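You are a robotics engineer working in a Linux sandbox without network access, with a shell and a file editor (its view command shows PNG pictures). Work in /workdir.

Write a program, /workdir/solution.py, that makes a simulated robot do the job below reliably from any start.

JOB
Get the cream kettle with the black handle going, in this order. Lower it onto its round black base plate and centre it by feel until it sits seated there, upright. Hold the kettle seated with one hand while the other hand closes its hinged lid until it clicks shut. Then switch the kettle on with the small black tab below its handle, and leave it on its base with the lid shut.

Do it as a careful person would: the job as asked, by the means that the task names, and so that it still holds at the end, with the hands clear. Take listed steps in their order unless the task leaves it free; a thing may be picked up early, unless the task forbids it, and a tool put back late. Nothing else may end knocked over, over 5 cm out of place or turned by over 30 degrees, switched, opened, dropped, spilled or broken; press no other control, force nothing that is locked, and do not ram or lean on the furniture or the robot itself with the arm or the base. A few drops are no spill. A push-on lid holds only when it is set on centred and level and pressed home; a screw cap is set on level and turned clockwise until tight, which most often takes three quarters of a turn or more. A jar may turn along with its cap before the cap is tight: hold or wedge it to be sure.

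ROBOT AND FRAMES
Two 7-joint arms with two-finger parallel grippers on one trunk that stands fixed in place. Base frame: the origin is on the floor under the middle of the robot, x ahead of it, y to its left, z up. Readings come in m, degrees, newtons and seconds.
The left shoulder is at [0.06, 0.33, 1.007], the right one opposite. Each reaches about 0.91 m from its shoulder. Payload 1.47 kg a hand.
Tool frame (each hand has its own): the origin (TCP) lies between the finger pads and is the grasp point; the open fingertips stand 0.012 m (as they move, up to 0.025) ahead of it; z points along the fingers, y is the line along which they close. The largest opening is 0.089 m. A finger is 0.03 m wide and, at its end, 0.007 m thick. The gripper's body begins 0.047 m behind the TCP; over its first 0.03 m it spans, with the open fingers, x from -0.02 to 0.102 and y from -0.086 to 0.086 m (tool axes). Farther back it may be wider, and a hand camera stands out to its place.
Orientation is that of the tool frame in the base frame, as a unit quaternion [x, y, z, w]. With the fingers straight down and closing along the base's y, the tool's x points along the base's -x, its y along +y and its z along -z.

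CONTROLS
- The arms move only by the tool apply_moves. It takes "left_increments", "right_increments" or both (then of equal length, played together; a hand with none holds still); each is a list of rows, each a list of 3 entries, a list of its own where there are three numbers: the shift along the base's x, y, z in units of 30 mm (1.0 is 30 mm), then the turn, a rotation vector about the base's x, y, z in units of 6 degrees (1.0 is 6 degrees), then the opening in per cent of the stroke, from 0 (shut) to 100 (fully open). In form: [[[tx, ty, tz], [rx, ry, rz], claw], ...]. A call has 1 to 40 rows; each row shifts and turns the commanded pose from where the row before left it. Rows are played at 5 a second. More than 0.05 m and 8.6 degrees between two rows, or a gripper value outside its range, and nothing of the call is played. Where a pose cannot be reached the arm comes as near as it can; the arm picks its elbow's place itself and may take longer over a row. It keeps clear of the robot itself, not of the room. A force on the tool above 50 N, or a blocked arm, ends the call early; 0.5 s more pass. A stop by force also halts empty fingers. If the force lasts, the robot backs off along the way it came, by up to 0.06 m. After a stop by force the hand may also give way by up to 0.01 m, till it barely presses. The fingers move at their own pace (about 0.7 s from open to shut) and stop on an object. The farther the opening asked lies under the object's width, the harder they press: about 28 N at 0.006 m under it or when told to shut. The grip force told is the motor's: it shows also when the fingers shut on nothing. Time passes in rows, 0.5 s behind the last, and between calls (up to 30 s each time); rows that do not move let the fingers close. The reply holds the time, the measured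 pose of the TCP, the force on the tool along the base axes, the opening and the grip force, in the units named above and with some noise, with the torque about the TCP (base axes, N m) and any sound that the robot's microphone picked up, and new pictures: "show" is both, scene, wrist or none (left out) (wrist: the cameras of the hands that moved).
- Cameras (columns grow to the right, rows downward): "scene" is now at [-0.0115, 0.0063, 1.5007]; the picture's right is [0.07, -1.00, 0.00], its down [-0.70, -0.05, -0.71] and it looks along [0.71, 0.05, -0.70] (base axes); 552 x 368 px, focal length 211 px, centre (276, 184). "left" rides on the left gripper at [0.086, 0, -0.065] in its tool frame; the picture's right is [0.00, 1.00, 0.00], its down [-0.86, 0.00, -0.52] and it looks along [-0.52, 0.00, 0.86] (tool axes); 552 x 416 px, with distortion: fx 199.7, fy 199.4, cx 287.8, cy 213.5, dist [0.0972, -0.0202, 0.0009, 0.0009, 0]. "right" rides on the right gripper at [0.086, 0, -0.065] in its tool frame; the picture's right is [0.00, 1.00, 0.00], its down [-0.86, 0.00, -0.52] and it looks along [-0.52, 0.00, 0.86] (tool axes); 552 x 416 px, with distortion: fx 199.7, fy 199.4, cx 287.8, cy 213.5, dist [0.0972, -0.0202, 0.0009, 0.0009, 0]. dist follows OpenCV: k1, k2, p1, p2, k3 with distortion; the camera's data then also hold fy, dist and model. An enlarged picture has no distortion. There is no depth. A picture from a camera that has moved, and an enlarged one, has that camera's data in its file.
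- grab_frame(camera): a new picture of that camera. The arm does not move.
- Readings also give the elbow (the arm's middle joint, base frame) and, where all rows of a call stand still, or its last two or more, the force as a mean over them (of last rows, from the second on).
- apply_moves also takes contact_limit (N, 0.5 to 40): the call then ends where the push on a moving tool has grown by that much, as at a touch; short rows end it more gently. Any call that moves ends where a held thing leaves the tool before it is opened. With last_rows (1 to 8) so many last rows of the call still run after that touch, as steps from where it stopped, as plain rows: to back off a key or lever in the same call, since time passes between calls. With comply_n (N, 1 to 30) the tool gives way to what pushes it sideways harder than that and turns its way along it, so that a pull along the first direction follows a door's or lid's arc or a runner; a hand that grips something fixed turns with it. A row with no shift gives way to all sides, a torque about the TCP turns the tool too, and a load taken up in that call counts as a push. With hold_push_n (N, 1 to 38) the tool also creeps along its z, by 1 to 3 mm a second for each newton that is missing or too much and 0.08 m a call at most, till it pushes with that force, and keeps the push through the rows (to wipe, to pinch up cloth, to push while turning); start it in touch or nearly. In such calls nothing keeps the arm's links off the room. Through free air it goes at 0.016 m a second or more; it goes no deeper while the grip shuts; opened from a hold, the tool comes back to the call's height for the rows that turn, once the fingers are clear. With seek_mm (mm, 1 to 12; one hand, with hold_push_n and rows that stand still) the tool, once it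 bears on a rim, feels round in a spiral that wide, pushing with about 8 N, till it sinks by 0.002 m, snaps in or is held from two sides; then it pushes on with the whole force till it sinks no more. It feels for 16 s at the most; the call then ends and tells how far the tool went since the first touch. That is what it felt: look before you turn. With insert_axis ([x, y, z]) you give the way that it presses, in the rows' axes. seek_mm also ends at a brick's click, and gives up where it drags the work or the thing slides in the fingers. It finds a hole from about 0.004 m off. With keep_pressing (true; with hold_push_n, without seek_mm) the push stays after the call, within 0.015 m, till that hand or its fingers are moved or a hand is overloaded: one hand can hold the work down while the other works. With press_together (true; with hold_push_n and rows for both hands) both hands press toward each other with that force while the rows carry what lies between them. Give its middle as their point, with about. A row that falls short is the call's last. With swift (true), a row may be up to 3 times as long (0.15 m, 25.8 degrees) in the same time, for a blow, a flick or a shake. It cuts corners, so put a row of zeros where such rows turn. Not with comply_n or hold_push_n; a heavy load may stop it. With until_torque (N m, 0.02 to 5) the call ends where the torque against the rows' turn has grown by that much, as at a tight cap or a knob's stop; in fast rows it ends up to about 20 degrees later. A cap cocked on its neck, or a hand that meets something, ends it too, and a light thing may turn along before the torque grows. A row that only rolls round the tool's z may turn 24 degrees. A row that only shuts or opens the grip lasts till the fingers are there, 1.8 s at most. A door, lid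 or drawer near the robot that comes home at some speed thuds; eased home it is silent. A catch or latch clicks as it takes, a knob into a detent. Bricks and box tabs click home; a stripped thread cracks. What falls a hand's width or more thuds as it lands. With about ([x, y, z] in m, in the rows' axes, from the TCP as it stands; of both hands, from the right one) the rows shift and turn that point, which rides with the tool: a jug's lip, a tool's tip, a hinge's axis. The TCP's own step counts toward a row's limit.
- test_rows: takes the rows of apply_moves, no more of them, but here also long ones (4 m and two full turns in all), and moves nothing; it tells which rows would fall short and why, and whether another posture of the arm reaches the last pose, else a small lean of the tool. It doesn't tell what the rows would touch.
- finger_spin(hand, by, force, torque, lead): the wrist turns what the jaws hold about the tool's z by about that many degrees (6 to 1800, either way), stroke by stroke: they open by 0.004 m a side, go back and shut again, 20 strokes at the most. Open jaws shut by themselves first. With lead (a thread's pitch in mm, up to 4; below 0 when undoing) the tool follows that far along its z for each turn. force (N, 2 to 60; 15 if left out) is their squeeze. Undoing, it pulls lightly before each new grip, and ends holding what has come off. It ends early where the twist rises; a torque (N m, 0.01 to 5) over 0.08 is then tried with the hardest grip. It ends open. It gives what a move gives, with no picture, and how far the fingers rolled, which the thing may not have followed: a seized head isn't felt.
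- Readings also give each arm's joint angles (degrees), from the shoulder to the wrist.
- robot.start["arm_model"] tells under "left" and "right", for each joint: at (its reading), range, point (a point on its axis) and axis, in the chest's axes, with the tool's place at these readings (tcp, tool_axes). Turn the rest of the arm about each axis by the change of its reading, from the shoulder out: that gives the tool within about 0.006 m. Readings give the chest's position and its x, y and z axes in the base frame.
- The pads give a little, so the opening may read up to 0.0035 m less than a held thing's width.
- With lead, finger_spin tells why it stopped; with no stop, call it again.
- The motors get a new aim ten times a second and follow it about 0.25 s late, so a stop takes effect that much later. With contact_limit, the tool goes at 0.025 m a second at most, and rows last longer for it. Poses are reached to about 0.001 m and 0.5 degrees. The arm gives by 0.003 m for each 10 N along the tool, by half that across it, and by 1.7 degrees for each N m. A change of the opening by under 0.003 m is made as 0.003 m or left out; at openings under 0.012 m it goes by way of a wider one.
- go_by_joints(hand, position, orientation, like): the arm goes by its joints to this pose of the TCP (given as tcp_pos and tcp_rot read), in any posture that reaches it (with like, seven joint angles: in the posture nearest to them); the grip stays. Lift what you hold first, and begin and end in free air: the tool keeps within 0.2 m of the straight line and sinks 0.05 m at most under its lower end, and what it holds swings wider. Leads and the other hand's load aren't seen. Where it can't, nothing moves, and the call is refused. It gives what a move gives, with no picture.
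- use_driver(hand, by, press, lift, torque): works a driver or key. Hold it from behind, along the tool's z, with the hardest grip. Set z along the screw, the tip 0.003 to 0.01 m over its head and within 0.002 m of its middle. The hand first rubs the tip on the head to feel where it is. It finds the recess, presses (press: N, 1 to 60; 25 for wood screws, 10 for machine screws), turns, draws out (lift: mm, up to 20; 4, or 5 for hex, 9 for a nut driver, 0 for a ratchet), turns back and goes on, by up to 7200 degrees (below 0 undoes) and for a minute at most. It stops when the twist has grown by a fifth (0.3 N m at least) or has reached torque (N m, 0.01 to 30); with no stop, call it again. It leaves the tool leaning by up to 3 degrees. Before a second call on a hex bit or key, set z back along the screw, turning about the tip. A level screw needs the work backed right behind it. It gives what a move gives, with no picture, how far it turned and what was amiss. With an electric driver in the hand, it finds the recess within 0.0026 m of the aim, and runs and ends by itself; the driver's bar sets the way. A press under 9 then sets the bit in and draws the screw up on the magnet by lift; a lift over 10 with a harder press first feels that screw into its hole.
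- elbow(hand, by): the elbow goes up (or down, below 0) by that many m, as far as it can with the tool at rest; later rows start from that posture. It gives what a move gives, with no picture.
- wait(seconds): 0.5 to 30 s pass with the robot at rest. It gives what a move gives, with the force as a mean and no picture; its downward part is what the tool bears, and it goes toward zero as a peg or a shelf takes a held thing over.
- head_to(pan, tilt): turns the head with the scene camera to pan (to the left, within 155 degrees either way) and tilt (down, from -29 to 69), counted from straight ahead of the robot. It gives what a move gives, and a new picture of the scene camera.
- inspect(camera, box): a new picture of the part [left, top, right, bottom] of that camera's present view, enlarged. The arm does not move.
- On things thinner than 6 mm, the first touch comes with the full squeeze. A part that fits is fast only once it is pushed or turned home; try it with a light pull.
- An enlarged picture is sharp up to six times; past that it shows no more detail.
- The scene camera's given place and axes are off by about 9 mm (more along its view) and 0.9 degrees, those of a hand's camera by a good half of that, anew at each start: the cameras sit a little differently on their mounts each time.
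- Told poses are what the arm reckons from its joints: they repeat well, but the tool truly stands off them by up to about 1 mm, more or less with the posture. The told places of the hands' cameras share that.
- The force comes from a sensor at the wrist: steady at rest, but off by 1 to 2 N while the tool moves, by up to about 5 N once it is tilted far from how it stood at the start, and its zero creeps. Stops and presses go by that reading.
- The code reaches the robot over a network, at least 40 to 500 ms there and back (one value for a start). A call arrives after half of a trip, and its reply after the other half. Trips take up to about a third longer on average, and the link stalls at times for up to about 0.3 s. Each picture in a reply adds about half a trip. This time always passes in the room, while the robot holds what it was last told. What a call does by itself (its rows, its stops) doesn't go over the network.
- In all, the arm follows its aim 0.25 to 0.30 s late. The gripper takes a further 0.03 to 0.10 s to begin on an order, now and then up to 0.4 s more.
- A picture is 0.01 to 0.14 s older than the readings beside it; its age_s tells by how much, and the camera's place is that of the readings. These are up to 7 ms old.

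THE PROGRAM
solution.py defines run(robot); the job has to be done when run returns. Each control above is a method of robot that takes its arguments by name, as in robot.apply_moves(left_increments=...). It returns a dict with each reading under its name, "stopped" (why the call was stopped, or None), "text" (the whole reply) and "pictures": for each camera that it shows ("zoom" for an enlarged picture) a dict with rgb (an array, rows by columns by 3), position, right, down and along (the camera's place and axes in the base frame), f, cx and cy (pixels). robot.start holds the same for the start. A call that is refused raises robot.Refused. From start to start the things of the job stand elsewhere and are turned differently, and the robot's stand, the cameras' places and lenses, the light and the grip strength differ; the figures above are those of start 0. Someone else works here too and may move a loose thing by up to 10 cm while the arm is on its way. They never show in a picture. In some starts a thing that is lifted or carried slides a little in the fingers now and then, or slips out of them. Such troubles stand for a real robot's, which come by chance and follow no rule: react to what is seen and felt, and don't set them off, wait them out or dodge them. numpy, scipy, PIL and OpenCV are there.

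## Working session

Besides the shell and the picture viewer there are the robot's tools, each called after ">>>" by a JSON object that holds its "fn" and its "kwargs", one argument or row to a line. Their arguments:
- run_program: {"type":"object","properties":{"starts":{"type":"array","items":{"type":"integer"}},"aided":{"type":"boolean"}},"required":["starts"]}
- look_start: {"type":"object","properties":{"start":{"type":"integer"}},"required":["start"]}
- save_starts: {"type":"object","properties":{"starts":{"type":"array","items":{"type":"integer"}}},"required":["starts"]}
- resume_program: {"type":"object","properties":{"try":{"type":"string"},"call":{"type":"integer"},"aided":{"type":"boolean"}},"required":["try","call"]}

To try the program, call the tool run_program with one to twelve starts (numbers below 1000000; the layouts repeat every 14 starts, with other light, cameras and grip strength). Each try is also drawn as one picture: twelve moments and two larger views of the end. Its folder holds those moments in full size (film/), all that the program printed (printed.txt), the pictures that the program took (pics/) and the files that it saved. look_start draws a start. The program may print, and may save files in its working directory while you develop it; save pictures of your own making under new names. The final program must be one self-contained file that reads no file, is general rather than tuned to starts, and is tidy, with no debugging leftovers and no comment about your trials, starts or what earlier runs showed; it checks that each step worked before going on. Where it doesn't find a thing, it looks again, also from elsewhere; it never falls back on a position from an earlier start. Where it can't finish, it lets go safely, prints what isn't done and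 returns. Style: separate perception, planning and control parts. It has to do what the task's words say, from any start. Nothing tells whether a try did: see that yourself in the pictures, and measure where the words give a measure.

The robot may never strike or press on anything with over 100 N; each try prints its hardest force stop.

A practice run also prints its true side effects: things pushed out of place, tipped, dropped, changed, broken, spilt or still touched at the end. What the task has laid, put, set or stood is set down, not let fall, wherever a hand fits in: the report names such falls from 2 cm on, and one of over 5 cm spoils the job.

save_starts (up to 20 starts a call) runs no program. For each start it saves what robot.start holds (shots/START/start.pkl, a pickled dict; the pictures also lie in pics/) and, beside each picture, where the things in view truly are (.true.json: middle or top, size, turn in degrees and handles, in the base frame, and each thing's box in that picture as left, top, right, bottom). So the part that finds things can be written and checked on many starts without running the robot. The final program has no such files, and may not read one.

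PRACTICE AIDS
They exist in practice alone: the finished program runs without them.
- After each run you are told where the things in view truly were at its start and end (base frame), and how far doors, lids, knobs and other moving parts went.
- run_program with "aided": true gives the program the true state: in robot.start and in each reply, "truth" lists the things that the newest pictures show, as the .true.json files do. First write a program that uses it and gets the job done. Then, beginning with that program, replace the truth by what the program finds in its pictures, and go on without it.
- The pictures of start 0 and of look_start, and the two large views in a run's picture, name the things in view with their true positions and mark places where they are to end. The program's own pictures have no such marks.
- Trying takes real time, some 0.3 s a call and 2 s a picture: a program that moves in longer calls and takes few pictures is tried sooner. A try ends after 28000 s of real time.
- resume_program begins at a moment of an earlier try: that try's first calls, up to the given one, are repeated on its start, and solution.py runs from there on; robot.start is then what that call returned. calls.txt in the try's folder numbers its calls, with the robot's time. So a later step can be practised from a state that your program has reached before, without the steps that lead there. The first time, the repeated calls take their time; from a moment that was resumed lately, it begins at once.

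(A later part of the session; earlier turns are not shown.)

View /tmp/m.png

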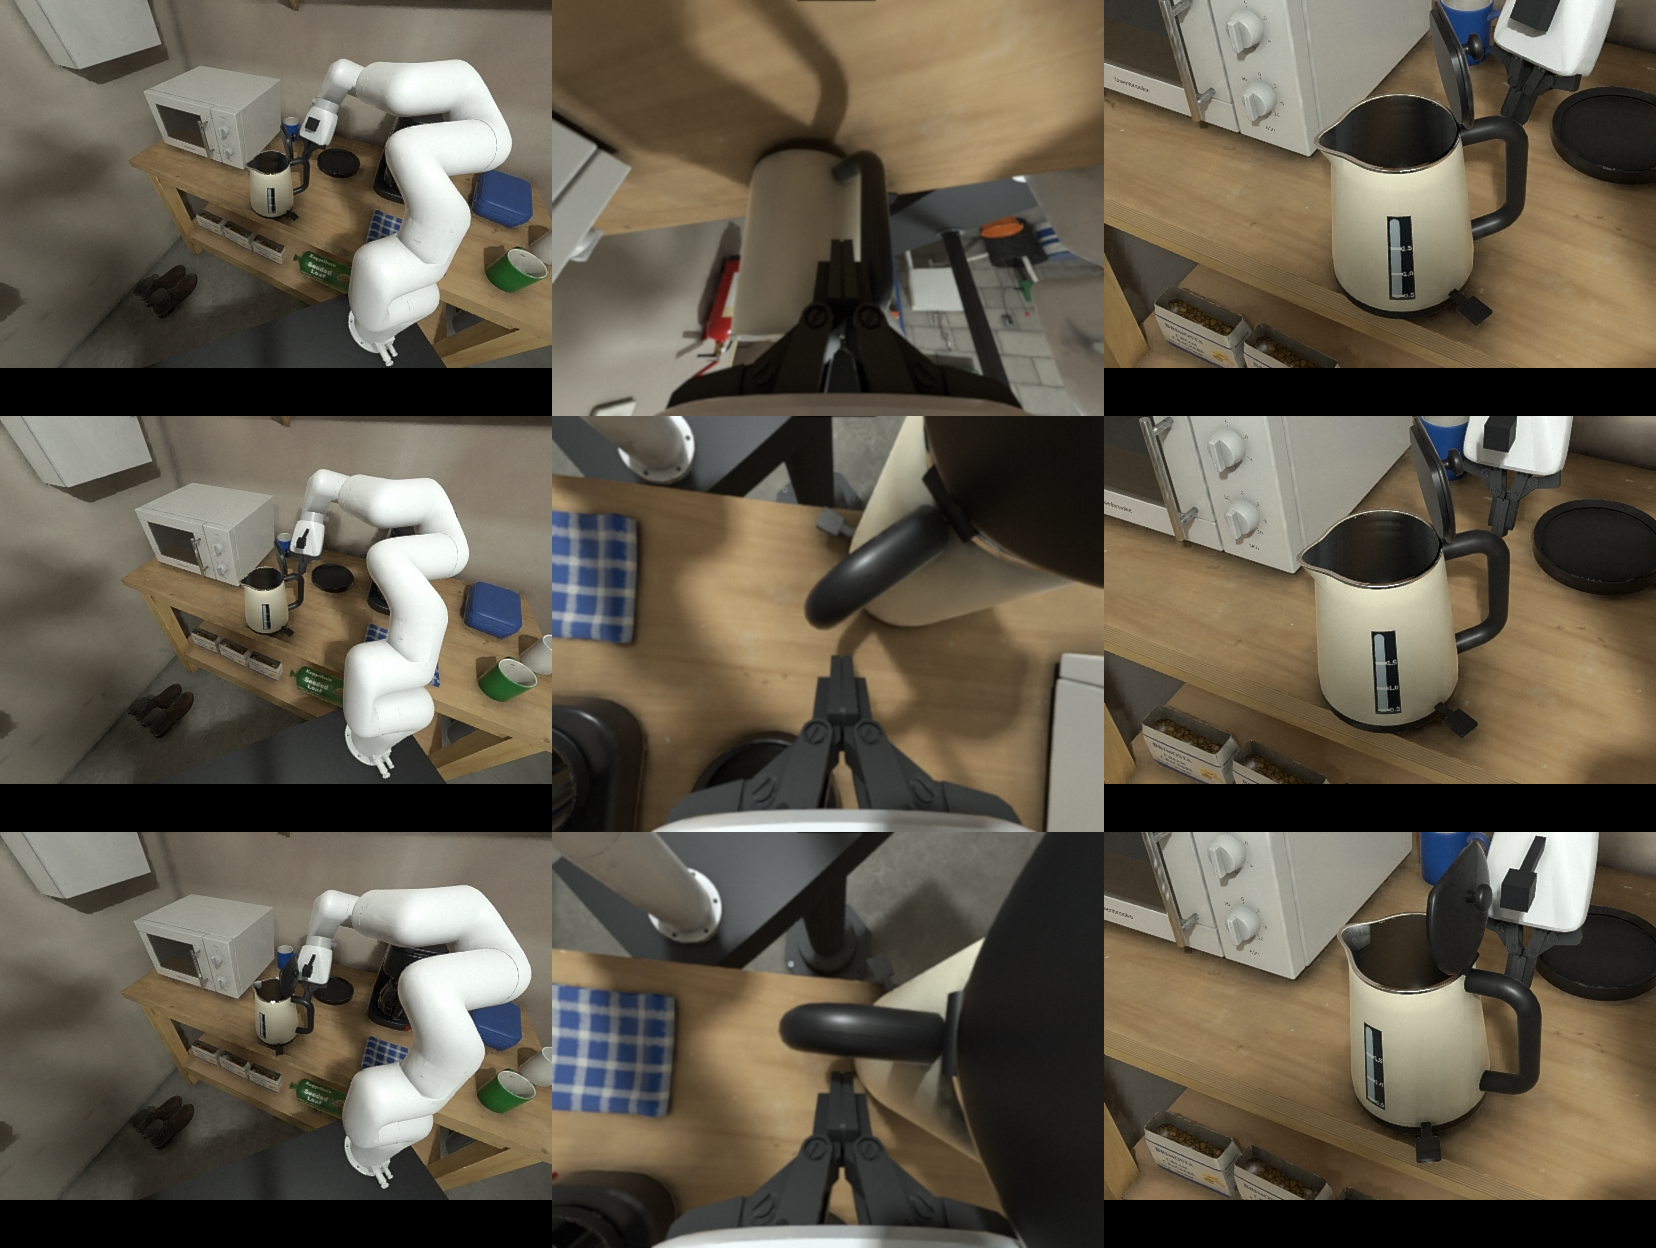

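```bash
cd /workdir/dev; cat p3_arm.py; cat t81.py; cat build.sh
```

```text
# ======================================================================================
# Planning: the arms
# ======================================================================================

# Spheres (link, forward, outward, up, radius) round the upright arm, from its shoulder.
ARM_SPHERES = np.array([
    (0, 0.0, 0.0, -0.13, 0.07), (1, 0.0, 0.015, -0.02, 0.072),
    (2, 0.0, -0.06, 0.0, 0.066), (2, 0.0, -0.042, 0.09, 0.076), (2, 0.0, 0.0, 0.17, 0.055),
    (3, 0.02, 0.0, 0.24, 0.07), (3, 0.052, 0.0, 0.293, 0.085),
    (4, 0.052, 0.06, 0.293, 0.056), (4, 0.012, 0.06, 0.335, 0.052), (4, -0.025, 0.058, 0.378, 0.052),
    (4, 0.0, 0.0, 0.35, 0.075), (4, -0.025, 0.0, 0.42, 0.06), (4, -0.025, 0.0, 0.47, 0.05),
    (5, -0.025, 0.0, 0.52, 0.048), (5, -0.025, 0.035, 0.57, 0.048), (5, -0.025, 0.05, 0.635, 0.046),
    (6, -0.025, -0.005, 0.635, 0.055), (6, -0.065, 0.0, 0.635, 0.055), (6, -0.101, 0.0, 0.63, 0.055),
    (6, -0.101, 0.0, 0.68, 0.046)])
# Spheres (x, y, z, radius) round the gripper's body and camera, in the tool frame.
GRIPPER_SPHERES = np.array([
    (0.0, 0.0, -0.175, 0.052), (0.0, 0.018, -0.13, 0.041), (0.0, -0.018, -0.13, 0.041),
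    (0.004, 0.024, -0.097, 0.035), (0.004, -0.024, -0.097, 0.035), (0.003, 0.0, -0.07, 0.026),
    (0.003, 0.032, -0.07, 0.026), (0.003, -0.032, -0.07, 0.026), (-0.038, 0.0, -0.102, 0.025),
    (0.06, 0.0, -0.108, 0.018), (0.092, 0.0, -0.08, 0.027)])
HAND_CAMERA = np.array([0.086, 0.0, -0.065])
# Weights that stand for the arm at its elbow and wrist, and for the hand with the kettle on it.
LOADED_WEIGHTS, SHOULDER_MOMENT = np.array([50.0, 40.0, 25.0]), 57.0
FULL_OPENING = 0.089
FINGER_SPHERES = 6
LONGEST_STEP = np.array([20.0, 20.0, 20.0, 20.0, 35.0, 30.0, 70.0])


def hand_spheres(opening):
    """The spheres round a hand at that opening; the last FINGER_SPHERES are the fingers."""
    half, back = opening / 2, 0.013 * (opening / FULL_OPENING) ** 2
    knuckles = [(0.0, side * (0.04 + 0.7 * half), -0.046 - 0.45 * half, 0.015) for side in (1, -1)]
    fingers = [(0.0, side * (half + aside), ahead - back, radius) for side in (1, -1)
               for aside, ahead, radius in ((0.016, -0.032, 0.017), (0.003, -0.012, 0.014),
                                            (0.0, 0.011, 0.014))]
    return np.vstack([GRIPPER_SPHERES, knuckles, fingers])


class Arm:
    """The kinematics of one arm, for many postures at a time."""

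    def __init__(self, start, hand):
        model = start["arm_model"][hand]
        chest, origin = np.array(start["chest axes"]).T, np.array(start["chest position"])
        self.hand = hand
        self.low, self.high = np.array(model["range"]).T
        self.points = np.array(model["point"]) @ chest.T + origin
        self.axes = np.array(model["axis"]) @ chest.T
        self.axes /= np.linalg.norm(self.axes, axis=1, keepdims=True)
        self.tcp = chest @ np.array(model["tcp"]) + origin
        self.tool = Rotation.from_matrix(chest @ np.array(model["tool_axes"]).T).as_matrix()
        tcp, tool, points, axes, _ = self.forward(-np.array(model["at"]))
        self.tcp, self.tool, self.points, self.axes = tcp[0], tool[0], points[0], axes[0]
        self.shoulder = self.points[1]
        self.centres = self.shoulder + ARM_SPHERES[:, 1:4] * [1.0, OUTWARD[hand], 1.0]

    def forward(self, postures):
        """The tool's place and axes, each joint's point and axis, and each link's motion."""
        angles = np.radians(np.atleast_2d(postures))[:, :, None, None]
        frame, shift = np.tile(np.eye(3), (len(angles), 1, 1)), np.zeros((len(angles), 3))
        points, axes, links = [], [], [(frame, shift)]
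        for joint, (point, axis) in enumerate(zip(self.points, self.axes)):
            points.append(frame @ point + shift)
            axes.append(frame @ axis)
            cross = np.cross(np.eye(3), axis)
            angle = angles[:, joint]
            frame = frame @ (np.eye(3) + np.sin(angle) * cross + (1 - np.cos(angle)) * (cross @ cross))
            shift = points[-1] - frame @ point
            links.append((frame, shift))
        return frame @ self.tcp + shift, frame @ self.tool, np.stack(points, 1), np.stack(axes, 1), links

    def pose(self, posture):
        place, frame = self.forward(posture)[:2]
        return place[0], frame[0]

    def solve(self, postures, place, frame, steps):
        """Moves the postures to the pose by the least joint motion, as the robot itself does.

        Returns them and how far each still is from the pose."""
        postures = np.array(np.atleast_2d(postures), float)
        for step in range(steps + 1):
            tcp, tool, points, axes, _ = self.forward(postures)
            twist = Rotation.from_matrix(frame @ tool.transpose(0, 2, 1)).as_rotvec()
            error = np.concatenate([place - tcp, 0.3 * twist], 1)
            miss = np.linalg.norm(error, axis=1)
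            if step == steps or miss.max() < 2e-4:
                return postures, miss
            columns = np.concatenate([np.cross(axes, tcp[:, None] - points), 0.3 * axes], 2)
            gram = columns.transpose(0, 2, 1) @ columns + 2e-4 * np.eye(6)
            change = (columns @ np.linalg.solve(gram, error[..., None]))[..., 0]
            change *= 0.4 / np.maximum(0.4, np.abs(change).max(1, keepdims=True))
            postures = np.clip(postures + np.degrees(change), self.low, self.high)

    def follow(self, postures, places, frames):
        """The postures (path, step, joint) along paths of tool poses, and the worst miss on each."""
        track, worst = [], 0.0
        for step in range(places.shape[1]):
            postures, miss = self.solve(postures, places[:, step], frames[:, step], 3)
            track.append(postures)
            worst = np.maximum(worst, miss)
        return np.stack(track, 1), worst

    def steps(self, start, goal):
        """Postures on the straight way by the joints, so close together that the robot keeps to it.

        Where its wrist would sink far more than its tool, the robot would choose another posture."""
        shares = np.linspace(0.0, 1.0, 61)
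        way = start + shares[:, None] * (goal - start)
        tcp, _, points, _, _ = self.forward(way)
        sinks = np.maximum(0.0, -np.diff(np.column_stack([tcp[:, 2], points[:, [3, 5], 2]]), axis=0))
        efforts = np.column_stack([np.abs(np.diff(way, axis=0)) / LONGEST_STEP, (sinks - sinks[:, :1]) / 0.04])
        effort = np.r_[0.0, np.cumsum(efforts.max(1))]
        shares = np.interp(np.linspace(0.0, effort[-1], math.ceil(effort[-1]) + 1), effort, shares)
        return start + shares[1:, None] * (goal - start)

    def guesses(self, wrists, random):
        """For each place of the wrist, an elbow-up posture to start solving from."""
        facing = -OUTWARD[self.hand] * np.degrees(np.arctan2(*(wrists - self.shoulder).T[1::-1]))
        postures = random.uniform(-1, 1, (len(wrists), 7)) * [50, 40, 70, 50, 170, 50, 170]
        postures[:, 0] += facing
        return postures + [0, 10, 0, 80, 0, 50, 0]

    def leeway(self, postures):
        """How far each posture is from a joint's end stop or a stretched elbow."""
        stops = np.minimum(postures - self.low, self.high - postures).min(1)
        return np.min([stops, postures[:, 3] - 23.0, 135.0 - np.abs(postures[:, [0, 2]]).max(1)], axis=0)

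    def spare_moment(self, postures):
        """The moment that the shoulder has to spare while the kettle hangs on the hand."""
        tcp, _, points, axes, _ = self.forward(postures.reshape(-1, 7))
        lever = LOADED_WEIGHTS @ (np.stack([points[:, 3], points[:, 5], tcp], 1) - self.shoulder)
        return SHOULDER_MOMENT - np.abs((np.cross(lever, UP) * axes[:, 1]).sum(1)).reshape(postures.shape[:-1])

    def spheres(self, postures, opening):
        """Centres (posture, sphere, 3) and radii of the spheres round the arm and its hand."""
        tcp, tool, _, _, links = self.forward(postures)
        hand = hand_spheres(opening)
        arm = [links[int(link)][0] @ centre + links[int(link)][1]
               for link, centre in zip(ARM_SPHERES[:, 0], self.centres)]
        held = tcp[:, None] + hand[:, :3] @ tool.transpose(0, 2, 1)
        return np.concatenate([np.stack(arm, 1), held], 1), np.r_[ARM_SPHERES[:, 4], hand[:, 3]]

    def balls(self, posture, opening):
        centres, radii = self.spheres(posture, opening)
        return Balls(centres[0], radii)
from dl import *
R=pickle.load(open('rooms3.pkl','rb')); S=pickle.load(open('/workdir/runs/033_start1009/shots.pkl','rb'))['start']; arms={a:Arm(S,a) for a in HANDS}
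def setup(s):
    d,kp,kf,bp=R[s]; room=Room.__new__(Room); room.__dict__.update(d); return Planner(arms,room),Kettle(kp,kf),Base(bp)
def play(P,K,B):
    out=[]; t0=time.time()
    for _ in range(7):
        try: c=P.next_carry(K,B)
        except Trouble as e: return 'FAIL '+str(e)+' '.join(out)
        kind='carry' if c.grip.stroke.lifts else 'shove' if c.grip.stroke.opening else 'nudge'
        out.append(f'{c.grip.hand[0]}-{kind} m{1000*c.margin:.0f} y{c.goal.yaw:.0f} e{1000*P.room.from_edge(np.array([p.place for p in c.poses])).min():.0f}'); K=c.goal
        if B.distance(K.place)<0: break
    sw=[P.switching(replace(standing(K.place,K.yaw+d,K),lid=0.0),B) for d in(-4,0,4)]
    return ' | '.join(out)+f' || sw {[o and round(1000*o.margin) for o in sw]} lid {[round(1000*P.hold_and_shut(standing(K.place,K.yaw+d,K),B,24)[0]) for d in(-4,4)]} ({time.time()-t0:.0f}s)'
if __name__=='__main__':
    for s in sorted(R,key=lambda s:s%14)[int(sys.argv[1])::2]: print(s%14,s,play(*setup(s)),flush=True)
cd /workdir/dev; cat p0_head.py p1_view.py p2_things.py p2b_map.py p3_arm.py p4_plan.py p5_body.py p6_job.py > final.py
if [ "$1" = final ]; then cp final.py ../solution.py; else cat final.py p7_debug.py > ../solution.py; fi
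python3 -c "import ast;ast.parse(open('/workdir/solution.py').read())"; python3 -m pyflakes final.py 2>/dev/null; wc -l final.py
```

```bash
cd /workdir/dev; cat p2_things.py; cat p2b_map.py
```

```text
# ======================================================================================
# Perception: the kettle and its base
# ======================================================================================

# The kettle's frame starts at the middle of its foot: x toward the handle, z up.
SKIRT_RADIUS, SKIRT_HEIGHT = 0.0788, 0.0171
RIM_RADIUS, RIM_HEIGHT = 0.0577, 0.195
SPOUT_REACH, SPOUT_RISE, SPOUT_WIDTH = 0.0215, 0.0036, 16.7
HANDLE_LINE = np.array([(0.0733, 0.1795), (0.1034, 0.1802), (0.1145, 0.1719), (0.1218, 0.1571),
                        (0.1267, 0.0669), (0.1185, 0.0513), (0.1054, 0.0445), (0.0806, 0.0382)])
HANDLE_RADIUS = 0.011
GAUGE_BEARING, GAUGE_HALF_WIDTH, GAUGE_SPAN = -101.5, 0.0123, (0.035, 0.125)
TAB_BEARING, TAB_HALF_WIDTH, TAB_SPAN, TAB_HEIGHT = -60.0, 0.0113, (0.098, 0.125), 0.0225
HINGE = np.array([0.061, 0.0, 0.199])
LID_OPEN, LID_MIDDLE, LID_RADIUS, LID_LENGTH = 82.0, 0.062, 0.0586, 0.11
KNOB_ALONG, KNOB_ABOVE = 0.078, 0.026
BASE_RADIUS, BASE_HEIGHT, BASE_FLOOR = 0.0903, 0.022, 0.016
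CAMERA_PLAY = (0.0012, 0.0012, 0.003)
SIDEWAYS = np.array([0.0, 1.0, 0.0])


def unit(vectors):
    return vectors / np.linalg.norm(vectors, axis=-1, keepdims=True)


def ring(angles):
    return np.column_stack([np.cos(np.radians(angles)), np.sin(np.radians(angles)), 0.0 * angles])


def wall_radius(height):
    return np.interp(height, (0.035, RIM_HEIGHT), (SKIRT_RADIUS, RIM_RADIUS + 0.004))


def lid_point(angle, along, above):
    """A point that swings with the lid, in the kettle's frame."""
    return HINGE + turn(SIDEWAYS * angle) @ [-along, 0.0, above]


def handle_line(count):
    corners = np.insert(HANDLE_LINE, 1, 0.0, axis=1)
    length = np.r_[0.0, np.cumsum(np.linalg.norm(np.diff(corners, axis=0), axis=1))]
    return np.column_stack([np.interp(np.linspace(0.0, length[-1], count), length, c) for c in corners.T])


def tube_outline(line, radius, eye, side):
    """One side of a tube as the eye sees it: points, tangents and the way out of the tube."""
    along = unit(np.gradient(line, axis=0))
    out = side * unit(np.cross(along, line - eye))
    return line + radius * out, along, out


def straight_edge(start, end, toward_light, count):
    return (np.linspace(start, end, count), np.tile(unit(end - start), (count, 1)),
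            np.tile(toward_light, (count, 1)))


@dataclass(frozen=True)
class Thing:
    place: np.ndarray
    frame: np.ndarray = field(default_factory=lambda: np.eye(3))

    def point(self, local):
        return self.place + np.asarray(local) @ self.frame.T

    def local(self, points):
        return (points - self.place) @ self.frame

    def moved(self, change):
        """The thing shifted by change[:3] and turned by change[3:] about its own origin."""
        return replace(self, place=self.place + change[:3], frame=turn(change[3:]) @ self.frame)

    def hides(self, points, eye):
        steps = np.r_[0.006, 0.01, 0.015:0.6:0.0125][:, None, None]
        return (self.distance(points + steps * unit(eye - points)) < -0.0015).any(0)

    def layer(self, view):
        """The picture in which the thing's edges are looked for."""
        return view.light

    def edges(self, eye):
        """The dark parts' borders that the eye sees: points, tangents and the way to the light side."""
        points, along, out = (np.vstack(part) for part in zip(*self.outline(self.local(eye))))
        points = self.point(points)
        seen = ~self.hides(points, eye)
        return points[seen], along[seen] @ self.frame.T, out[seen] @ self.frame.T


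@dataclass(frozen=True)
class Kettle(Thing):
    lid: float = LID_OPEN

    @property
    def yaw(self):
        return bearing(self.frame[:, 0])

    @property
    def tilt(self):
        return math.degrees(math.acos(min(1.0, self.frame[2, 2])))

    def upright(self):
        return replace(self, frame=turn(UP * self.yaw))

    def parts_distance(self, points):
        """Signed distances from the body, the handle, the lid and the switch tab."""
        local = self.local(points)
        x, y, z = np.moveaxis(local, -1, 0)
        radius = np.hypot(x, y)
        spout = np.linalg.norm(local - [-0.06, 0.0, 0.178], axis=-1) - 0.022
        body = np.minimum(spout, box_distance(radius - wall_radius(z), np.abs(z - 0.098) - 0.098))
        handle = np.hypot(box_distance(x - 0.102, np.abs(z - 0.111) - 0.046) - 0.022, y) - HANDLE_RADIUS
        handle = np.where(x > 0.05, handle, 1.0)
        swung = (local - HINGE) @ turn(SIDEWAYS * self.lid)
        disc = box_distance(np.hypot(swung[..., 0] + LID_MIDDLE, y) - LID_RADIUS,
                            -swung[..., 0] - LID_LENGTH, np.abs(swung[..., 2] - 0.002) - 0.007)
        knob = np.linalg.norm(swung - [-KNOB_ALONG, 0.0, KNOB_ABOVE - 0.01], axis=-1) - 0.012
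        flat = np.abs(local @ turn(UP * TAB_BEARING) - [0.1, 0.0, TAB_HEIGHT])
        tab = box_distance(flat[..., 0] - 0.025, flat[..., 1] - TAB_HALF_WIDTH, flat[..., 2] - 0.004)
        return {"body": body, "handle": handle, "lid": np.minimum(disc, knob), "tab": tab}

    def distance(self, points, without=()):
        return np.min([d for part, d in self.parts_distance(points).items() if part not in without], axis=0)

    def outline(self, eye):
        angles = np.arange(-180.0, 180.0, 6.0)
        out = ring(angles)
        facing = out[out @ eye > SKIRT_RADIUS * 1.15]
        yield facing * SKIRT_RADIUS + UP * SKIRT_HEIGHT, np.cross(UP, facing), np.tile(UP, (len(facing), 1))
        lip = np.exp(-((180.0 - np.abs(angles)) / SPOUT_WIDTH) ** 2)[:, None]
        rim = out * (RIM_RADIUS + SPOUT_REACH * lip) + UP * (RIM_HEIGHT + SPOUT_RISE * lip)
        if eye[2] > RIM_HEIGHT + 0.03:
            points, along, away = tube_outline(rim, -0.0015, eye, -1.0)
            yield points[4:-4], along[4:-4], away[4:-4]
        for side in (1.0, -1.0):
            yield tube_outline(handle_line(24), HANDLE_RADIUS, eye, side)
            out, across = heading(GAUGE_BEARING), side * heading(GAUGE_BEARING + 90.0)
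            if unit(eye - out * SKIRT_RADIUS) @ out > 0.3:
                ends = [out * wall_radius(z) + across * GAUGE_HALF_WIDTH + UP * z for z in GAUGE_SPAN]
                yield straight_edge(*ends, across, 6)
            out, across = heading(TAB_BEARING), side * heading(TAB_BEARING + 90.0)
            level = UP * (TAB_HEIGHT - 0.003 * np.sign(eye @ across))
            yield straight_edge(*(out * r + across * TAB_HALF_WIDTH + level for r in TAB_SPAN), across, 5)
        if self.lid == LID_OPEN:
            lid = ring(np.arange(-130.0, 131.0, 13.0)) * (LID_RADIUS - 0.004) - [LID_MIDDLE, 0.0, 0.0]
            lid = HINGE + lid @ turn(SIDEWAYS * LID_OPEN).T
            side = np.sign((eye - HINGE) @ turn(SIDEWAYS * LID_OPEN)[:, 2])
            points, along, away = tube_outline(lid, 0.004, eye, -side)
            clear = np.abs(points[:, 1]) > 0.04
            yield points[clear], along[clear], away[clear]


@dataclass(frozen=True)
class Base(Thing):

    def distance(self, points):
        x, y, z = np.moveaxis(self.local(points), -1, 0)
        return box_distance(np.hypot(x, y) - BASE_RADIUS, np.abs(z - BASE_HEIGHT / 2) - BASE_HEIGHT / 2)

    def outline(self, eye):
        out = ring(np.arange(0.0, 360.0, 5.0))
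        yield out * BASE_RADIUS + UP * BASE_HEIGHT, np.cross(UP, out), out

    def layer(self, view):
        """The black top stands out by its colour, both from the wood and from the side that mirrors it."""
        return 2.0 * view.warmth + 0.2 * view.light


@dataclass(frozen=True)
class Balls:
    """Spheres that stand for a part of the robot."""
    centres: np.ndarray
    radii: np.ndarray

    def distance(self, points):
        return (cdist(points.reshape(-1, 3), self.centres) - self.radii).min(1).reshape(points.shape[:-1])

    def hides(self, points, eye):
        apart = np.linalg.norm(self.centres - eye, axis=1) > self.radii + 0.02
        centres, rays = self.centres[apart] - eye, unit(points - eye)
        nearest = np.clip(rays @ centres.T, 0.0, np.linalg.norm(points - eye, axis=1, keepdims=True))
        misses = np.linalg.norm(nearest[..., None] * rays[:, None] - centres, axis=2)
        return (misses < self.radii[apart]).any(1)


def box_distance(*beyond):
    """A shape's signed distance, from how far a point lies beyond each of its faces."""
    beyond = np.stack(beyond)
    return np.linalg.norm(np.maximum(beyond, 0.0), axis=0) + np.minimum(beyond.max(0), 0.0)


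def seen_edges(thing, view, others):
    """A thing's edges in a picture: points, pixels, normals to the light side, pixels per metre."""
    eye, axes = view.placed()
    points, along, out = thing.edges(eye)
    pixels, seen = view.project(points)
    for blocker in (*others, *view.blockers):
        seen &= ~blocker.hides(points, eye)
    normals = unit((view.project(points + 1e-3 * along)[0] - pixels)[:, ::-1] * [1.0, -1.0] + 1e-9)
    normals *= np.sign(((view.project(points + 1e-3 * out)[0] - pixels) * normals).sum(1))[:, None]
    scale = view.focal[0] / np.maximum((points - eye) @ axes[2], 0.02)
    return points[seen], pixels[seen], normals[seen], scale[seen]


def measure_edges(thing, view, others, reach):
    """Looks across each edge for a step from dark to light; adds its offset (pixels) and contrast."""
    points, pixels, normals, scale = seen_edges(thing, view, others)
    layer, steps = thing.layer(view), np.linspace(-1.0, 1.0, 33)
    offsets = steps * np.maximum(reach * scale, 3.0)[:, None]

    def light(offsets):
        return view.sample(layer, pixels[:, None] + offsets[..., None] * normals[:, None])

    width = np.maximum(1.0, offsets[:, 1:2] - offsets[:, :1])
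    before, after = light(offsets - width), light(offsets + width)
    rise = (np.exp(0.7 * after) - np.exp(0.7 * before)) * (1.0 - 0.4 * steps ** 2)
    rows, peak = np.arange(len(points)), np.clip(rise.argmax(1), 1, len(steps) - 2)
    low, top, high = (rise[rows, peak + k] for k in (-1, 0, 1))
    between = np.clip(0.5 * (high - low) / np.maximum(2 * top - low - high, 1e-6), -1.0, 1.0)
    offset = offsets[rows, peak] + between * (offsets[:, 1] - offsets[:, 0])
    contrast = np.diff(light(offset[:, None] + np.array([-2.0, 2.0]) * width), axis=1)[:, 0]
    return points, pixels + offset[:, None] * normals, normals, scale, offset, contrast


def fit(things, views, spreads, others=(), reaches=(0.012, 0.008, 0.005, 0.003)):
    """Moves things onto their edges in the pictures, each by about its spread (3 shifts, 3 turns).

    Each picture's camera may be off by a little, too."""
    first, count = things, 6 * len(things)
    scales = np.r_[np.ravel(spreads), np.tile(CAMERA_PLAY, len(views))]
    values = np.zeros(len(scales))

    def unpack(values):
        changes = values * scales
        return ([thing.moved(change) for thing, change in zip(first, changes[:count].reshape(-1, 6))],
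                [view.shifted(shift) for view, shift in zip(views, changes[count:].reshape(-1, 3))])

    for reach in reaches:
        (things, shifted), marks = unpack(values), []
        for which, thing in enumerate(things):
            around = [*others, *things[:which], *things[which + 1:]]
            for index, view in enumerate(shifted):
                points, pixels, normals, scale, _, contrast = measure_edges(thing, view, around, reach)
                weight = np.clip(contrast - 0.25, 0.0, 0.5) * 2 / (0.25 * reach * scale + 0.5)
                marks.append((which, index, thing.local(points), pixels, normals * weight[:, None]))

        def misfit(values):
            things, views = unpack(values)
            misses = np.concatenate([((views[i].project(things[k].point(local))[0] - pixels) * normals).sum(1)
                                     for k, i, local, pixels, normals in marks])
            return np.r_[0.5 * np.sign(misses) * np.sqrt(np.log1p(misses ** 2)), values]

        values = least_squares(misfit, values, max_nfev=6).x
    return unpack(values)


def support(thing, views, others=()):
    """How many of a thing's edges the pictures show in their places, and what share that is."""
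    found = []
    for view in views:
        *_, scale, offset, contrast = measure_edges(thing, view, others, 0.005)
        found.extend((contrast > 0.35) & (np.abs(offset) < 0.002 * scale + 0.8))
    return sum(found), sum(found) / max(len(found), 1)


def recognise(thing, views, spread, others):
    """A thing's pose close to the expected one, or None. A kettle's lid may have fallen down."""
    guesses = [thing, replace(thing, lid=0.0)] if isinstance(thing, Kettle) and thing.lid else [thing]
    best, best_share = None, 0.0
    for guess in guesses:
        (fitted,), shifted = fit([guess], views, [spread], others)
        count, share = support(fitted, shifted, others)
        if count >= 25 and share >= max(0.55, best_share + 0.12):
            best, best_share = replace(thing, place=fitted.place, frame=fitted.frame), share
        if best_share > 0.75:
            break
    return best


def contrast_at(thing, views, shifts, others):
    """For each shift of a thing, the mean step from dark to light across its edges."""
    total, count = np.zeros(len(shifts)), 1e-6
    for view in views:
        eye = view.placed()[0]
        points, _, out = (part[::2] for part in thing.edges(eye))
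        seen = np.ones(len(points), bool)
        for blocker in (*others, *view.blockers):
            seen &= ~blocker.hides(points, eye)
        dark, light = (view.at(view.light, shifts[:, None] + (points + step * out)[seen])
                       for step in (-0.007, 0.007))
        total += (np.clip(light - dark, -0.3, 0.9) * (dark * light > 0)).sum(1)
        count += len(points)
    return total / count


def search(thing, views, x_range, y_range, others=()):
    """The likeliest poses of an upright thing in that area, from whole pictures."""
    step, tile = 0.0125, 12
    grid = level_grid(x_range, y_range, step, thing.place[2])
    scores = np.zeros(grid.shape[:2])
    for row in range(0, grid.shape[0], tile):
        for column in range(0, grid.shape[1], tile):
            part = grid[row:row + tile, column:column + tile]
            middle = part.mean((0, 1))
            score = contrast_at(replace(thing, place=middle), views, part.reshape(-1, 3) - middle, others)
            scores[row:row + tile, column:column + tile] = score.reshape(part.shape[:2])
    peaks = scores == ndimage.maximum_filter(scores, 5)
    shifts = level_grid((-0.012, 0.013), (-0.012, 0.013), 0.006, 0.0).reshape(-1, 3)
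    found = []
    for place in grid[peaks][np.argsort(-scores[peaks])[:4]]:
        for yaw in range(0, 360, 8) if isinstance(thing, Kettle) else [0]:
            turned = replace(thing, place=place, frame=turn(UP * yaw))
            score = contrast_at(turned, views, shifts, others)
            found.append((score.max(), replace(turned, place=place + shifts[score.argmax()])))
    return [thing for _, thing in sorted(found, key=lambda item: -item[0])[:4]]


def find(thing, views, x_range, y_range, others=()):
    """An upright thing's pose in that area, or None where the pictures do not show it."""
    spread = (0.02, 0.02, 0.002, 0.1, 0.1, 10.0 if isinstance(thing, Kettle) else 0.0)
    found = [fit([guess], views, [spread], others) for guess in search(thing, views, x_range, y_range, others)]
    ratings = np.array([support(things[0], shifted, others) for things, shifted in found])
    best = np.argmax(ratings[:, 0] * ratings[:, 1] ** 2)
    return found[best][0][0] if ratings[best, 0] >= 45 and ratings[best, 1] >= 0.55 else None


# ======================================================================================
# Perception: what else stands on the counter
# ======================================================================================

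CELL = 0.01
MAP_X, MAP_Y = (-0.4, 1.2), (-1.0, 1.0)
TALLEST = 0.36
SHELF_HEIGHTS, SHELF_DEPTHS = (0.55, 0.65), (0.26, 0.38)


def flat_cells(views, height):
    """Where several pairs of pictures show the same pattern at the counter's level, as on a cloth."""
    grid = level_grid(MAP_X, MAP_Y, CELL / 3, height + 0.004)

    def blur(layer):
        return cv2.blur(layer, (13, 13))

    maps = [view.at(view.light, grid).astype(np.float32) for view in views]
    maps = [(m - blur(m)) * (blur(np.float32(m > 0)) > 0.99) for m in maps]
    power = [blur(m * m) + 0.003 for m in maps]
    votes = sum(blur(maps[a] * maps[b]) > 0.65 * np.sqrt(power[a] * power[b])
                for a in range(len(views)) for b in range(a)
                if np.linalg.norm(views[a].told_place - views[b].told_place) > 0.15)
    return votes[::3, ::3] >= 3


def front_edge(views, woods, cells, rough):
    """The counter's axes, the first pointing into it, and how far along that its top begins.

    Pictures from before the counter show its wooden front as well, so the innermost edges count."""
    found = []
    for axes in turn(np.outer(rough + np.arange(-6.0, 6.1, 0.5), UP)):
        low, high = (cells @ axes).min(0), (cells @ axes).max(0)
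        strip = level_grid((low[0] - 0.04, low[0] + 0.16), (low[1], high[1]), CELL / 2, low[2])
        signs = np.array([view.at(wood - 0.5, strip @ axes.T) for view, wood in zip(views, woods)])
        lengths = CELL / 2 * ((signs[:, :-2] < 0) & (signs[:, 2:] > 0)).sum(2)
        edges = strip[1 + lengths.argmax(1), 0, 0][lengths.max(1) > 0.2]
        found.append((lengths.max(1).sum(), axes, np.sort(edges)))
    _, axes, edges = max(found, key=lambda item: item[0])
    if len(edges) < 2:
        raise Trouble("the counter's front edge is not seen")
    return axes, edges[-2]


def counter_outline(views, woods, votes, grid):
    """From where the wood is seen: how far each cell lies inside the counter's front, back and ends."""
    labels, _ = ndimage.label(ndimage.binary_opening(votes >= 4, iterations=2))
    sizes = np.bincount(labels.ravel())
    sizes[0] = 0
    if sizes.max() < 500:
        raise Trouble("no counter is in sight")
    cells = grid[sizes[labels] > 0.2 * sizes.max()]
    middle, sides, angle = cv2.minAreaRect(cells[:, :2].astype(np.float32))
    across = heading(angle + 90.0 * (sides[1] < sides[0]))
    axes, edge = front_edge(views, woods, cells, bearing(across * np.sign(across[:2] @ middle)))
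    low, high = (cells @ axes).min(0), (cells @ axes).max(0)
    depth, aside, _ = np.moveaxis(grid @ axes, -1, 0)
    return depth - edge, high[0] - depth, np.minimum(aside - low[1], high[1] - aside)


class Room:
    """The counter and all but the known things on it. What is not seen to be flat counts as tall."""

    def __init__(self, views, height, known):
        grid, woods = level_grid(MAP_X, MAP_Y, CELL, height), [view.wood() for view in views]
        votes = sum(view.at(wood, grid) > 0.5 for view, wood in zip(views, woods))
        front, back, ends = counter_outline(views, woods, votes, grid)
        counter = (front > 0) & (back > 0) & (ends > 0)
        bare = counter & (votes >= 2)
        from_known = np.min([thing.distance(grid + UP * z) for thing in known for z in (0.02, 0.17, 0.3)], axis=0)
        bare |= from_known < 0.005
        flat = ndimage.binary_closing(bare | flat_cells(views, height), iterations=2)
        flat = ndimage.binary_dilation(ndimage.binary_opening(flat & ~bare, np.ones((9, 9))), iterations=2)
        tall = ndimage.binary_opening(counter & ~bare & ~flat & (front > 0.02), np.ones((3, 3)))
        tall = ndimage.binary_propagation(tall & (from_known > 0.06), mask=tall)
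        # The cameras see a little way under what stands on feet, most of all from the front.
        tall |= ndimage.binary_closing(tall, iterations=4)
        tall = ndimage.binary_dilation(tall, np.ones((5, 3)), origin=(1, 0))
        heights = np.where(counter | (front <= 0), tall * TALLEST, np.inf)
        levels = np.arange(0.0, 0.95, CELL)
        shelf = back[..., None] < np.interp(levels, SHELF_HEIGHTS, SHELF_DEPTHS, left=0.0)
        solid = (levels < heights[..., None]) | (shelf & (levels > SHELF_HEIGHTS[0]))
        self.height, self.corner, self.front = height, grid[0, 0], front
        self.field = (ndimage.distance_transform_edt(~solid) - 0.5) * CELL
        self.spare = ndimage.distance_transform_edt(bare) * CELL

    def distance(self, points):
        """The distance from anything that rises above the counter."""
        cells = np.moveaxis((points - self.corner) / CELL, -1, 0)
        return ndimage.map_coordinates(self.field, cells, order=1, mode="nearest")

    def hides(self, points, eye):
        shares = np.linspace(0.1, 0.95, 24)[:, None, None]
        return (self.distance(points + shares * (eye - points)) < 0).any(0)

    def under(self, layer, points):
        return ndimage.map_coordinates(layer, np.moveaxis((points - self.corner)[..., :2] / CELL, -1, 0), order=1)

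    def bare_around(self, points):
        """How far the bare counter reaches round the points."""
        return self.under(self.spare, points)

    def from_edge(self, points):
        return self.under(self.front, points)
```

```bash
cd /workdir/runs; grep -h -A3 "lifts False" */log.txt 2>/dev/null | grep -c "lifts False"; for f in 02[5-9]*/log.txt 03*/log.txt; do if grep -q "lifts False" $f; then echo $f; grep -E "lifts False|slide |see_kettle" $f | grep -A3 "lifts False" | cut -c1-110; fi; done 2>/dev/null | head -120
```

```text
25
025_start19/log.txt
[71 t143] next_carry left lifts False m 13 -> [390.3 -49.2 861.5] 6 (60s)
[91 t202] see_kettle  K [454.4 -18.9 860.2] yaw 6.4 tilt 0.2 B [787.6  46.  860.9] sup K142/0.83 
[98 t217] slide TROUBLE the left hand was stopped in row 3 (left hand): the force on the tool changed by as mu
[103 t226] see_kettle  K [414.4 -50.9 864.8] yaw 7.3 tilt 2.0 B [787.6  46.  860.2] sup K86/0.82 
[105 t229] next_carry left lifts False m 25 -> [412.4 -66.3 864.8] -23 (36s)
[120 t278] see_kettle  K [414.8 -51.8 864.5] yaw 8.1 tilt 2.0 B [787.1  45.5 860. ] sup K119/0.77 
[128 t296] slide F [ 0.  -0.1  0. ] 
[134 t302] see_kettle  K [446.  -52.1 860.7] yaw -29.9 tilt 0.1 B [787.1  45.5 864.5] sup K50/0.35 K58/0.38 K7
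[134 t302] next_carry left lifts False m 25 -> [445.9  17.9 860.7] -30 (35s)
[143 t347] see_kettle  K [445.2 -51.5 860.1] yaw -30.0 tilt 0.1 B [787.1  45.5 864.5] sup K67/0.69 K71/0.89 
[151 t363] slide F [-0.2  0.1 -0.2] 
[154 t365] see_kettle  K [456.8  15.2 860. ] yaw -39.4 tilt 0.0 B [787.1  45.5 860.1] sup K103/0.90 
025_start23/log.txt
[71 t111] next_carry left lifts False m 25 -> [436.6 123.6 860.1] -26 (17s)
[92 t150] see_kettle  K [440.8  54.3 859.5] yaw -25.3 tilt 0.2 B [755.3  73.6 859.7] sup K105/0.91 
[99 t161] slide TROUBLE the left hand was stopped in row 3 (left hand): the force on the tool changed by as mu
[105 t169] see_kettle  K [445.4 102.6 861.5] yaw -31.8 tilt 0.5 B [755.3  73.6 859.5] sup K119/0.86 
[107 t170] next_carry left lifts False m 25 -> [434.1  92.  861.5] -62 (7s)
[128 t201] see_kettle  K [446.9 101.8 860.3] yaw -32.2 tilt 0.5 B [754.4  74.2 859. ] sup K163/0.86 
[136 t214] slide F [ 0.   0.1 -0.1] (3s)
[139 t216] see_kettle  K [450.3  78.8 860.3] yaw -66.4 tilt 0.2 B [754.4  74.2 860.3] sup K179/0.86 
027_start15/log.txt
[43 t71] next_carry right lifts False m 25 -> [ 449.7 -166.2  857.8] -126 (114s)
[53 t110] slide TROUBLE the kettle has been moved
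[57 t116] see_kettle  K [ 538.4 -147.5  858.4] yaw -43.6 tilt 0.2 B [ 622.8 -510.2  859.7] sup K107/0.82 K69/0
[59 t118] next_carry right lifts False m 25 -> [ 512.2 -156.5  858.4] -99 (87s)
[78 t166] see_kettle  K [ 537.7 -147.   859.3] yaw -43.3 tilt 0.2 B [ 623.6 -510.   858.3] sup K163/0.88 
[86 t182] slide F [0.3 0.2 0.4] 
[89 t183] see_kettle  K [ 505.3 -172.1  859. ] yaw -96.0 tilt 0.1 B [ 623.6 -510.   859.3] sup K182/0.88 
027_start20/log.txt
[44 t65] next_carry left lifts False m 25 -> [528.4 108.1 856.7] 88 (33s)
[57 t106] slide TROUBLE the kettle has been moved
[62 t114] see_kettle  K [523.   91.  857.9] yaw 95.2 tilt 0.6 B [724.7  73.1 858.3] sup K166/0.90 K165/0.90 K1
[84 t137] see_kettle  K [523.3  90.6 857.9] yaw 95.0 tilt 0.6 B [725.1  72.8 858.5] sup K154/0.84 
027_start23/log.txt
[41 t61] next_carry left lifts False m 25 -> [531.6 128.8 857.5] -74 (9s)
[51 t97] slide TROUBLE the kettle has been moved
[55 t103] see_kettle  K [420.7  55.4 859.9] yaw -58.8 tilt 0.4 B [754.9  73.7 859.2] sup K98/0.63 K99/0.63 K16
[76 t123] see_kettle  K [422.4  56.  857.4] yaw -59.0 tilt 0.4 B [754.3  73.9 859. ] sup K98/0.85 
028_start25/log.txt
[72 t124] next_carry left lifts False m 25 -> [474.2 127.5 856.8] 77 (8s)
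[83 t147] see_kettle  K [465.8 199.8 858.3] yaw 71.8 tilt 0.2 B [804.4  38.5 857. ] sup K167/0.87 
[87 t150] see_kettle  K [465.5 199.6 859. ] yaw 71.9 tilt 0.3 B [804.4  38.5 857. ] sup K160/0.83 
[93 t160] slide TROUBLE the left hand was stopped in row 3 (left hand): the force on the tool changed by as mu
--
[102 t170] next_carry left lifts False m 25 -> [476.7  97.6 858.9] 73 (12s)
[119 t199] see_kettle  K [473.3 171.6 859.1] yaw 73.3 tilt 0.5 B [800.8  38.4 857.9] sup K159/0.81 
[127 t213] slide F [-0.6 -0.3 -0.3] 
[130 t214] see_kettle  K [489.1 114.1 858.9] yaw 78.9 tilt 0.2 B [800.8  38.4 859.1] sup K181/0.88 
029_start17/log.txt
[44 t76] next_carry right lifts False m 25 -> [409.7  11.7 856.7] 6 (88s)
[59 t122] see_kettle  K [453.2 -47.9 858.5] yaw 6.3 tilt 0.1 B [701.4 231.7 858.1] sup K130/0.81 
[67 t138] slide F [0.5 0.  0. ] 
[70 t139] see_kettle  K [426.5   6.5 858.4] yaw -1.7 tilt 0.1 B [701.4 231.7 858.5] sup K131/0.87 
[70 t139] next_carry left lifts False m 25 -> [422.   -8.4 858.4] -32 (75s)
[89 t195] see_kettle  K [426.7   5.8 858.3] yaw -2.0 tilt 0.1 B [701.4 231.7 858.5] sup K127/0.84 
[97 t211] slide F [-0.7 -0.9  0.3] 
[103 t217] see_kettle  K [455.1  -1.1 858.2] yaw -41.3 tilt 0.2 B [701.4 231.7 858.3] sup K28/0.22 K48/0.25 K1
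033_start1009/log.txt
[41 t60] next_carry right lifts False m 25 -> [ 512.2 -159.5  854.2] -98 (141s)
[59 t105] see_kettle  K [ 537.5 -149.1  856.5] yaw -43.5 tilt 0.1 B [ 623.4 -512.3  855.9] sup K166/0.88 
[67 t120] slide F [-0.2 -0.2 -0.1] 
[70 t121] see_kettle  K [ 504.1 -172.8  856.8] yaw -96.2 tilt 0.1 B [ 623.4 -512.3  856.5] sup K178/0.87 
[70 t121] next_carry right lifts False m 25 -> [ 477.4 -145.   856.8] -176 (35s)
[76 t156] see_kettle  K [ 504.  -173.5  856.9] yaw -96.1 tilt 0.2 B [ 623.4 -512.3  856.5] sup K185/0.87 
[84 t173] slide TROUBLE the right hand was stopped in row 8 (right hand): the force on the tool changed by as 
[90 t181] see_kettle  K [ 470.7 -158.9  852.4] yaw -163.5 tilt 2.1 B [ 623.4 -512.3  856.9] sup K54/0.51 K61/0
033_start333343/log.txt
[43 t62] next_carry right lifts False m 25 -> [410.6  12.5 858.2] 6 (98s)
[58 t104] see_kettle  K [454.1 -48.  859.6] yaw 6.4 tilt 0.1 B [668.7 260.2 859.7] sup K137/0.86 
[66 t116] slide F [-0.7  0.   0.1] 
[69 t117] see_kettle  K [427.8   3.4 860.2] yaw -3.6 tilt 0.1 B [668.7 260.2 859.6] sup K134/0.87 
[69 t117] next_carry left lifts False m 25 -> [422.9 -11.3 860.2] -34 (76s)
[88 t165] see_kettle  K [430.2   3.2 858.6] yaw -4.4 tilt 0.1 B [668.7 260.2 859.6] sup K128/0.84 
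[96 t178] slide F [-0.3 -0.3  0. ] 
[102 t182] see_kettle  K [460.   -5.3 858.4] yaw -43.9 tilt 0.1 B [668.7 260.2 858.6] sup K35/0.25 K66/0.53 K1
037_start1009/log.txt
[41 t62] next_carry right lifts False m 22 -> [ 511.9 -159.4  855. ] -98 (68s)
[59 t109] see_kettle  K [ 537.4 -149.2  857. ] yaw -43.5 tilt 0.1 B [ 622.8 -512.6  856.8] sup K163/0.86 
[67 t124] slide F [-0.2 -0.2 -0.1] 
[70 t124] see_kettle  K [ 503.6 -173.2  857.1] yaw -95.7 tilt 0.1 B [ 622.8 -512.6  857. ] sup K183/0.89 
[70 t124] next_carry right lifts False m 25 -> [ 489.1 -167.7  857.1] -126 (30s)
[78 t164] see_kettle  K [ 501.6 -173.7  858.1] yaw -95.8 tilt 0.2 B [ 622.8 -512.6  857. ] sup K167/0.85 
[86 t177] slide F [-0.4 -0.8 -7.3] 
[92 t181] see_kettle  K [ 487.2 -202.8  863.7] yaw -134.2 tilt 0.5 B [ 622.8 -512.6  858.1] sup K111/0.73 K106
037_start113/log.txt
[42 t69] next_carry right lifts False m 24 -> [ 511.1 -158.8  855.7] -98 (141s)
[58 t117] see_kettle  K [ 537.6 -149.3  856.4] yaw -43.2 tilt 0.1 B [ 622.8 -511.6  856.9] sup K164/0.88 
[66 t133] slide F [0.5 0.1 0.2] 
[69 t134] see_kettle  K [ 508.3 -175.8  856.4] yaw -97.5 tilt 0.2 B [ 622.8 -511.6  856.4] sup K179/0.88 
--
[91 t175] next_carry right lifts False m 25 -> [ 492.2 -171.4  857.2] -130 (52s)
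[108 t222] see_kettle  K [ 505.5 -177.6  857.9] yaw -99.9 tilt 0.4 B [ 622.6 -512.3  855.6] sup K163/0.84 
[116 t237] slide F [0.  0.3 0.5] 
[122 t242] see_kettle  K [ 491.9 -205.   858.7] yaw -139.9 tilt 0.2 B [ 622.6 -512.3  857.9] sup K111/0.73 K77
037_start43/log.txt
[42 t62] next_carry right lifts False m 24 -> [ 512.8 -158.6  857.4] -98 (74s)
[61 t117] see_kettle  K [ 539.4 -148.5  858.1] yaw -43.2 tilt 0.2 B [ 625.7 -511.   858.9] sup K160/0.86 
[69 t132] slide F [ 0.3 -0.1  0.2] (8s)
[72 t133] see_kettle  K [ 511.8 -175.5  858.2] yaw -97.5 tilt 0.2 B [ 625.7 -511.   858.1] sup K182/0.89 
```

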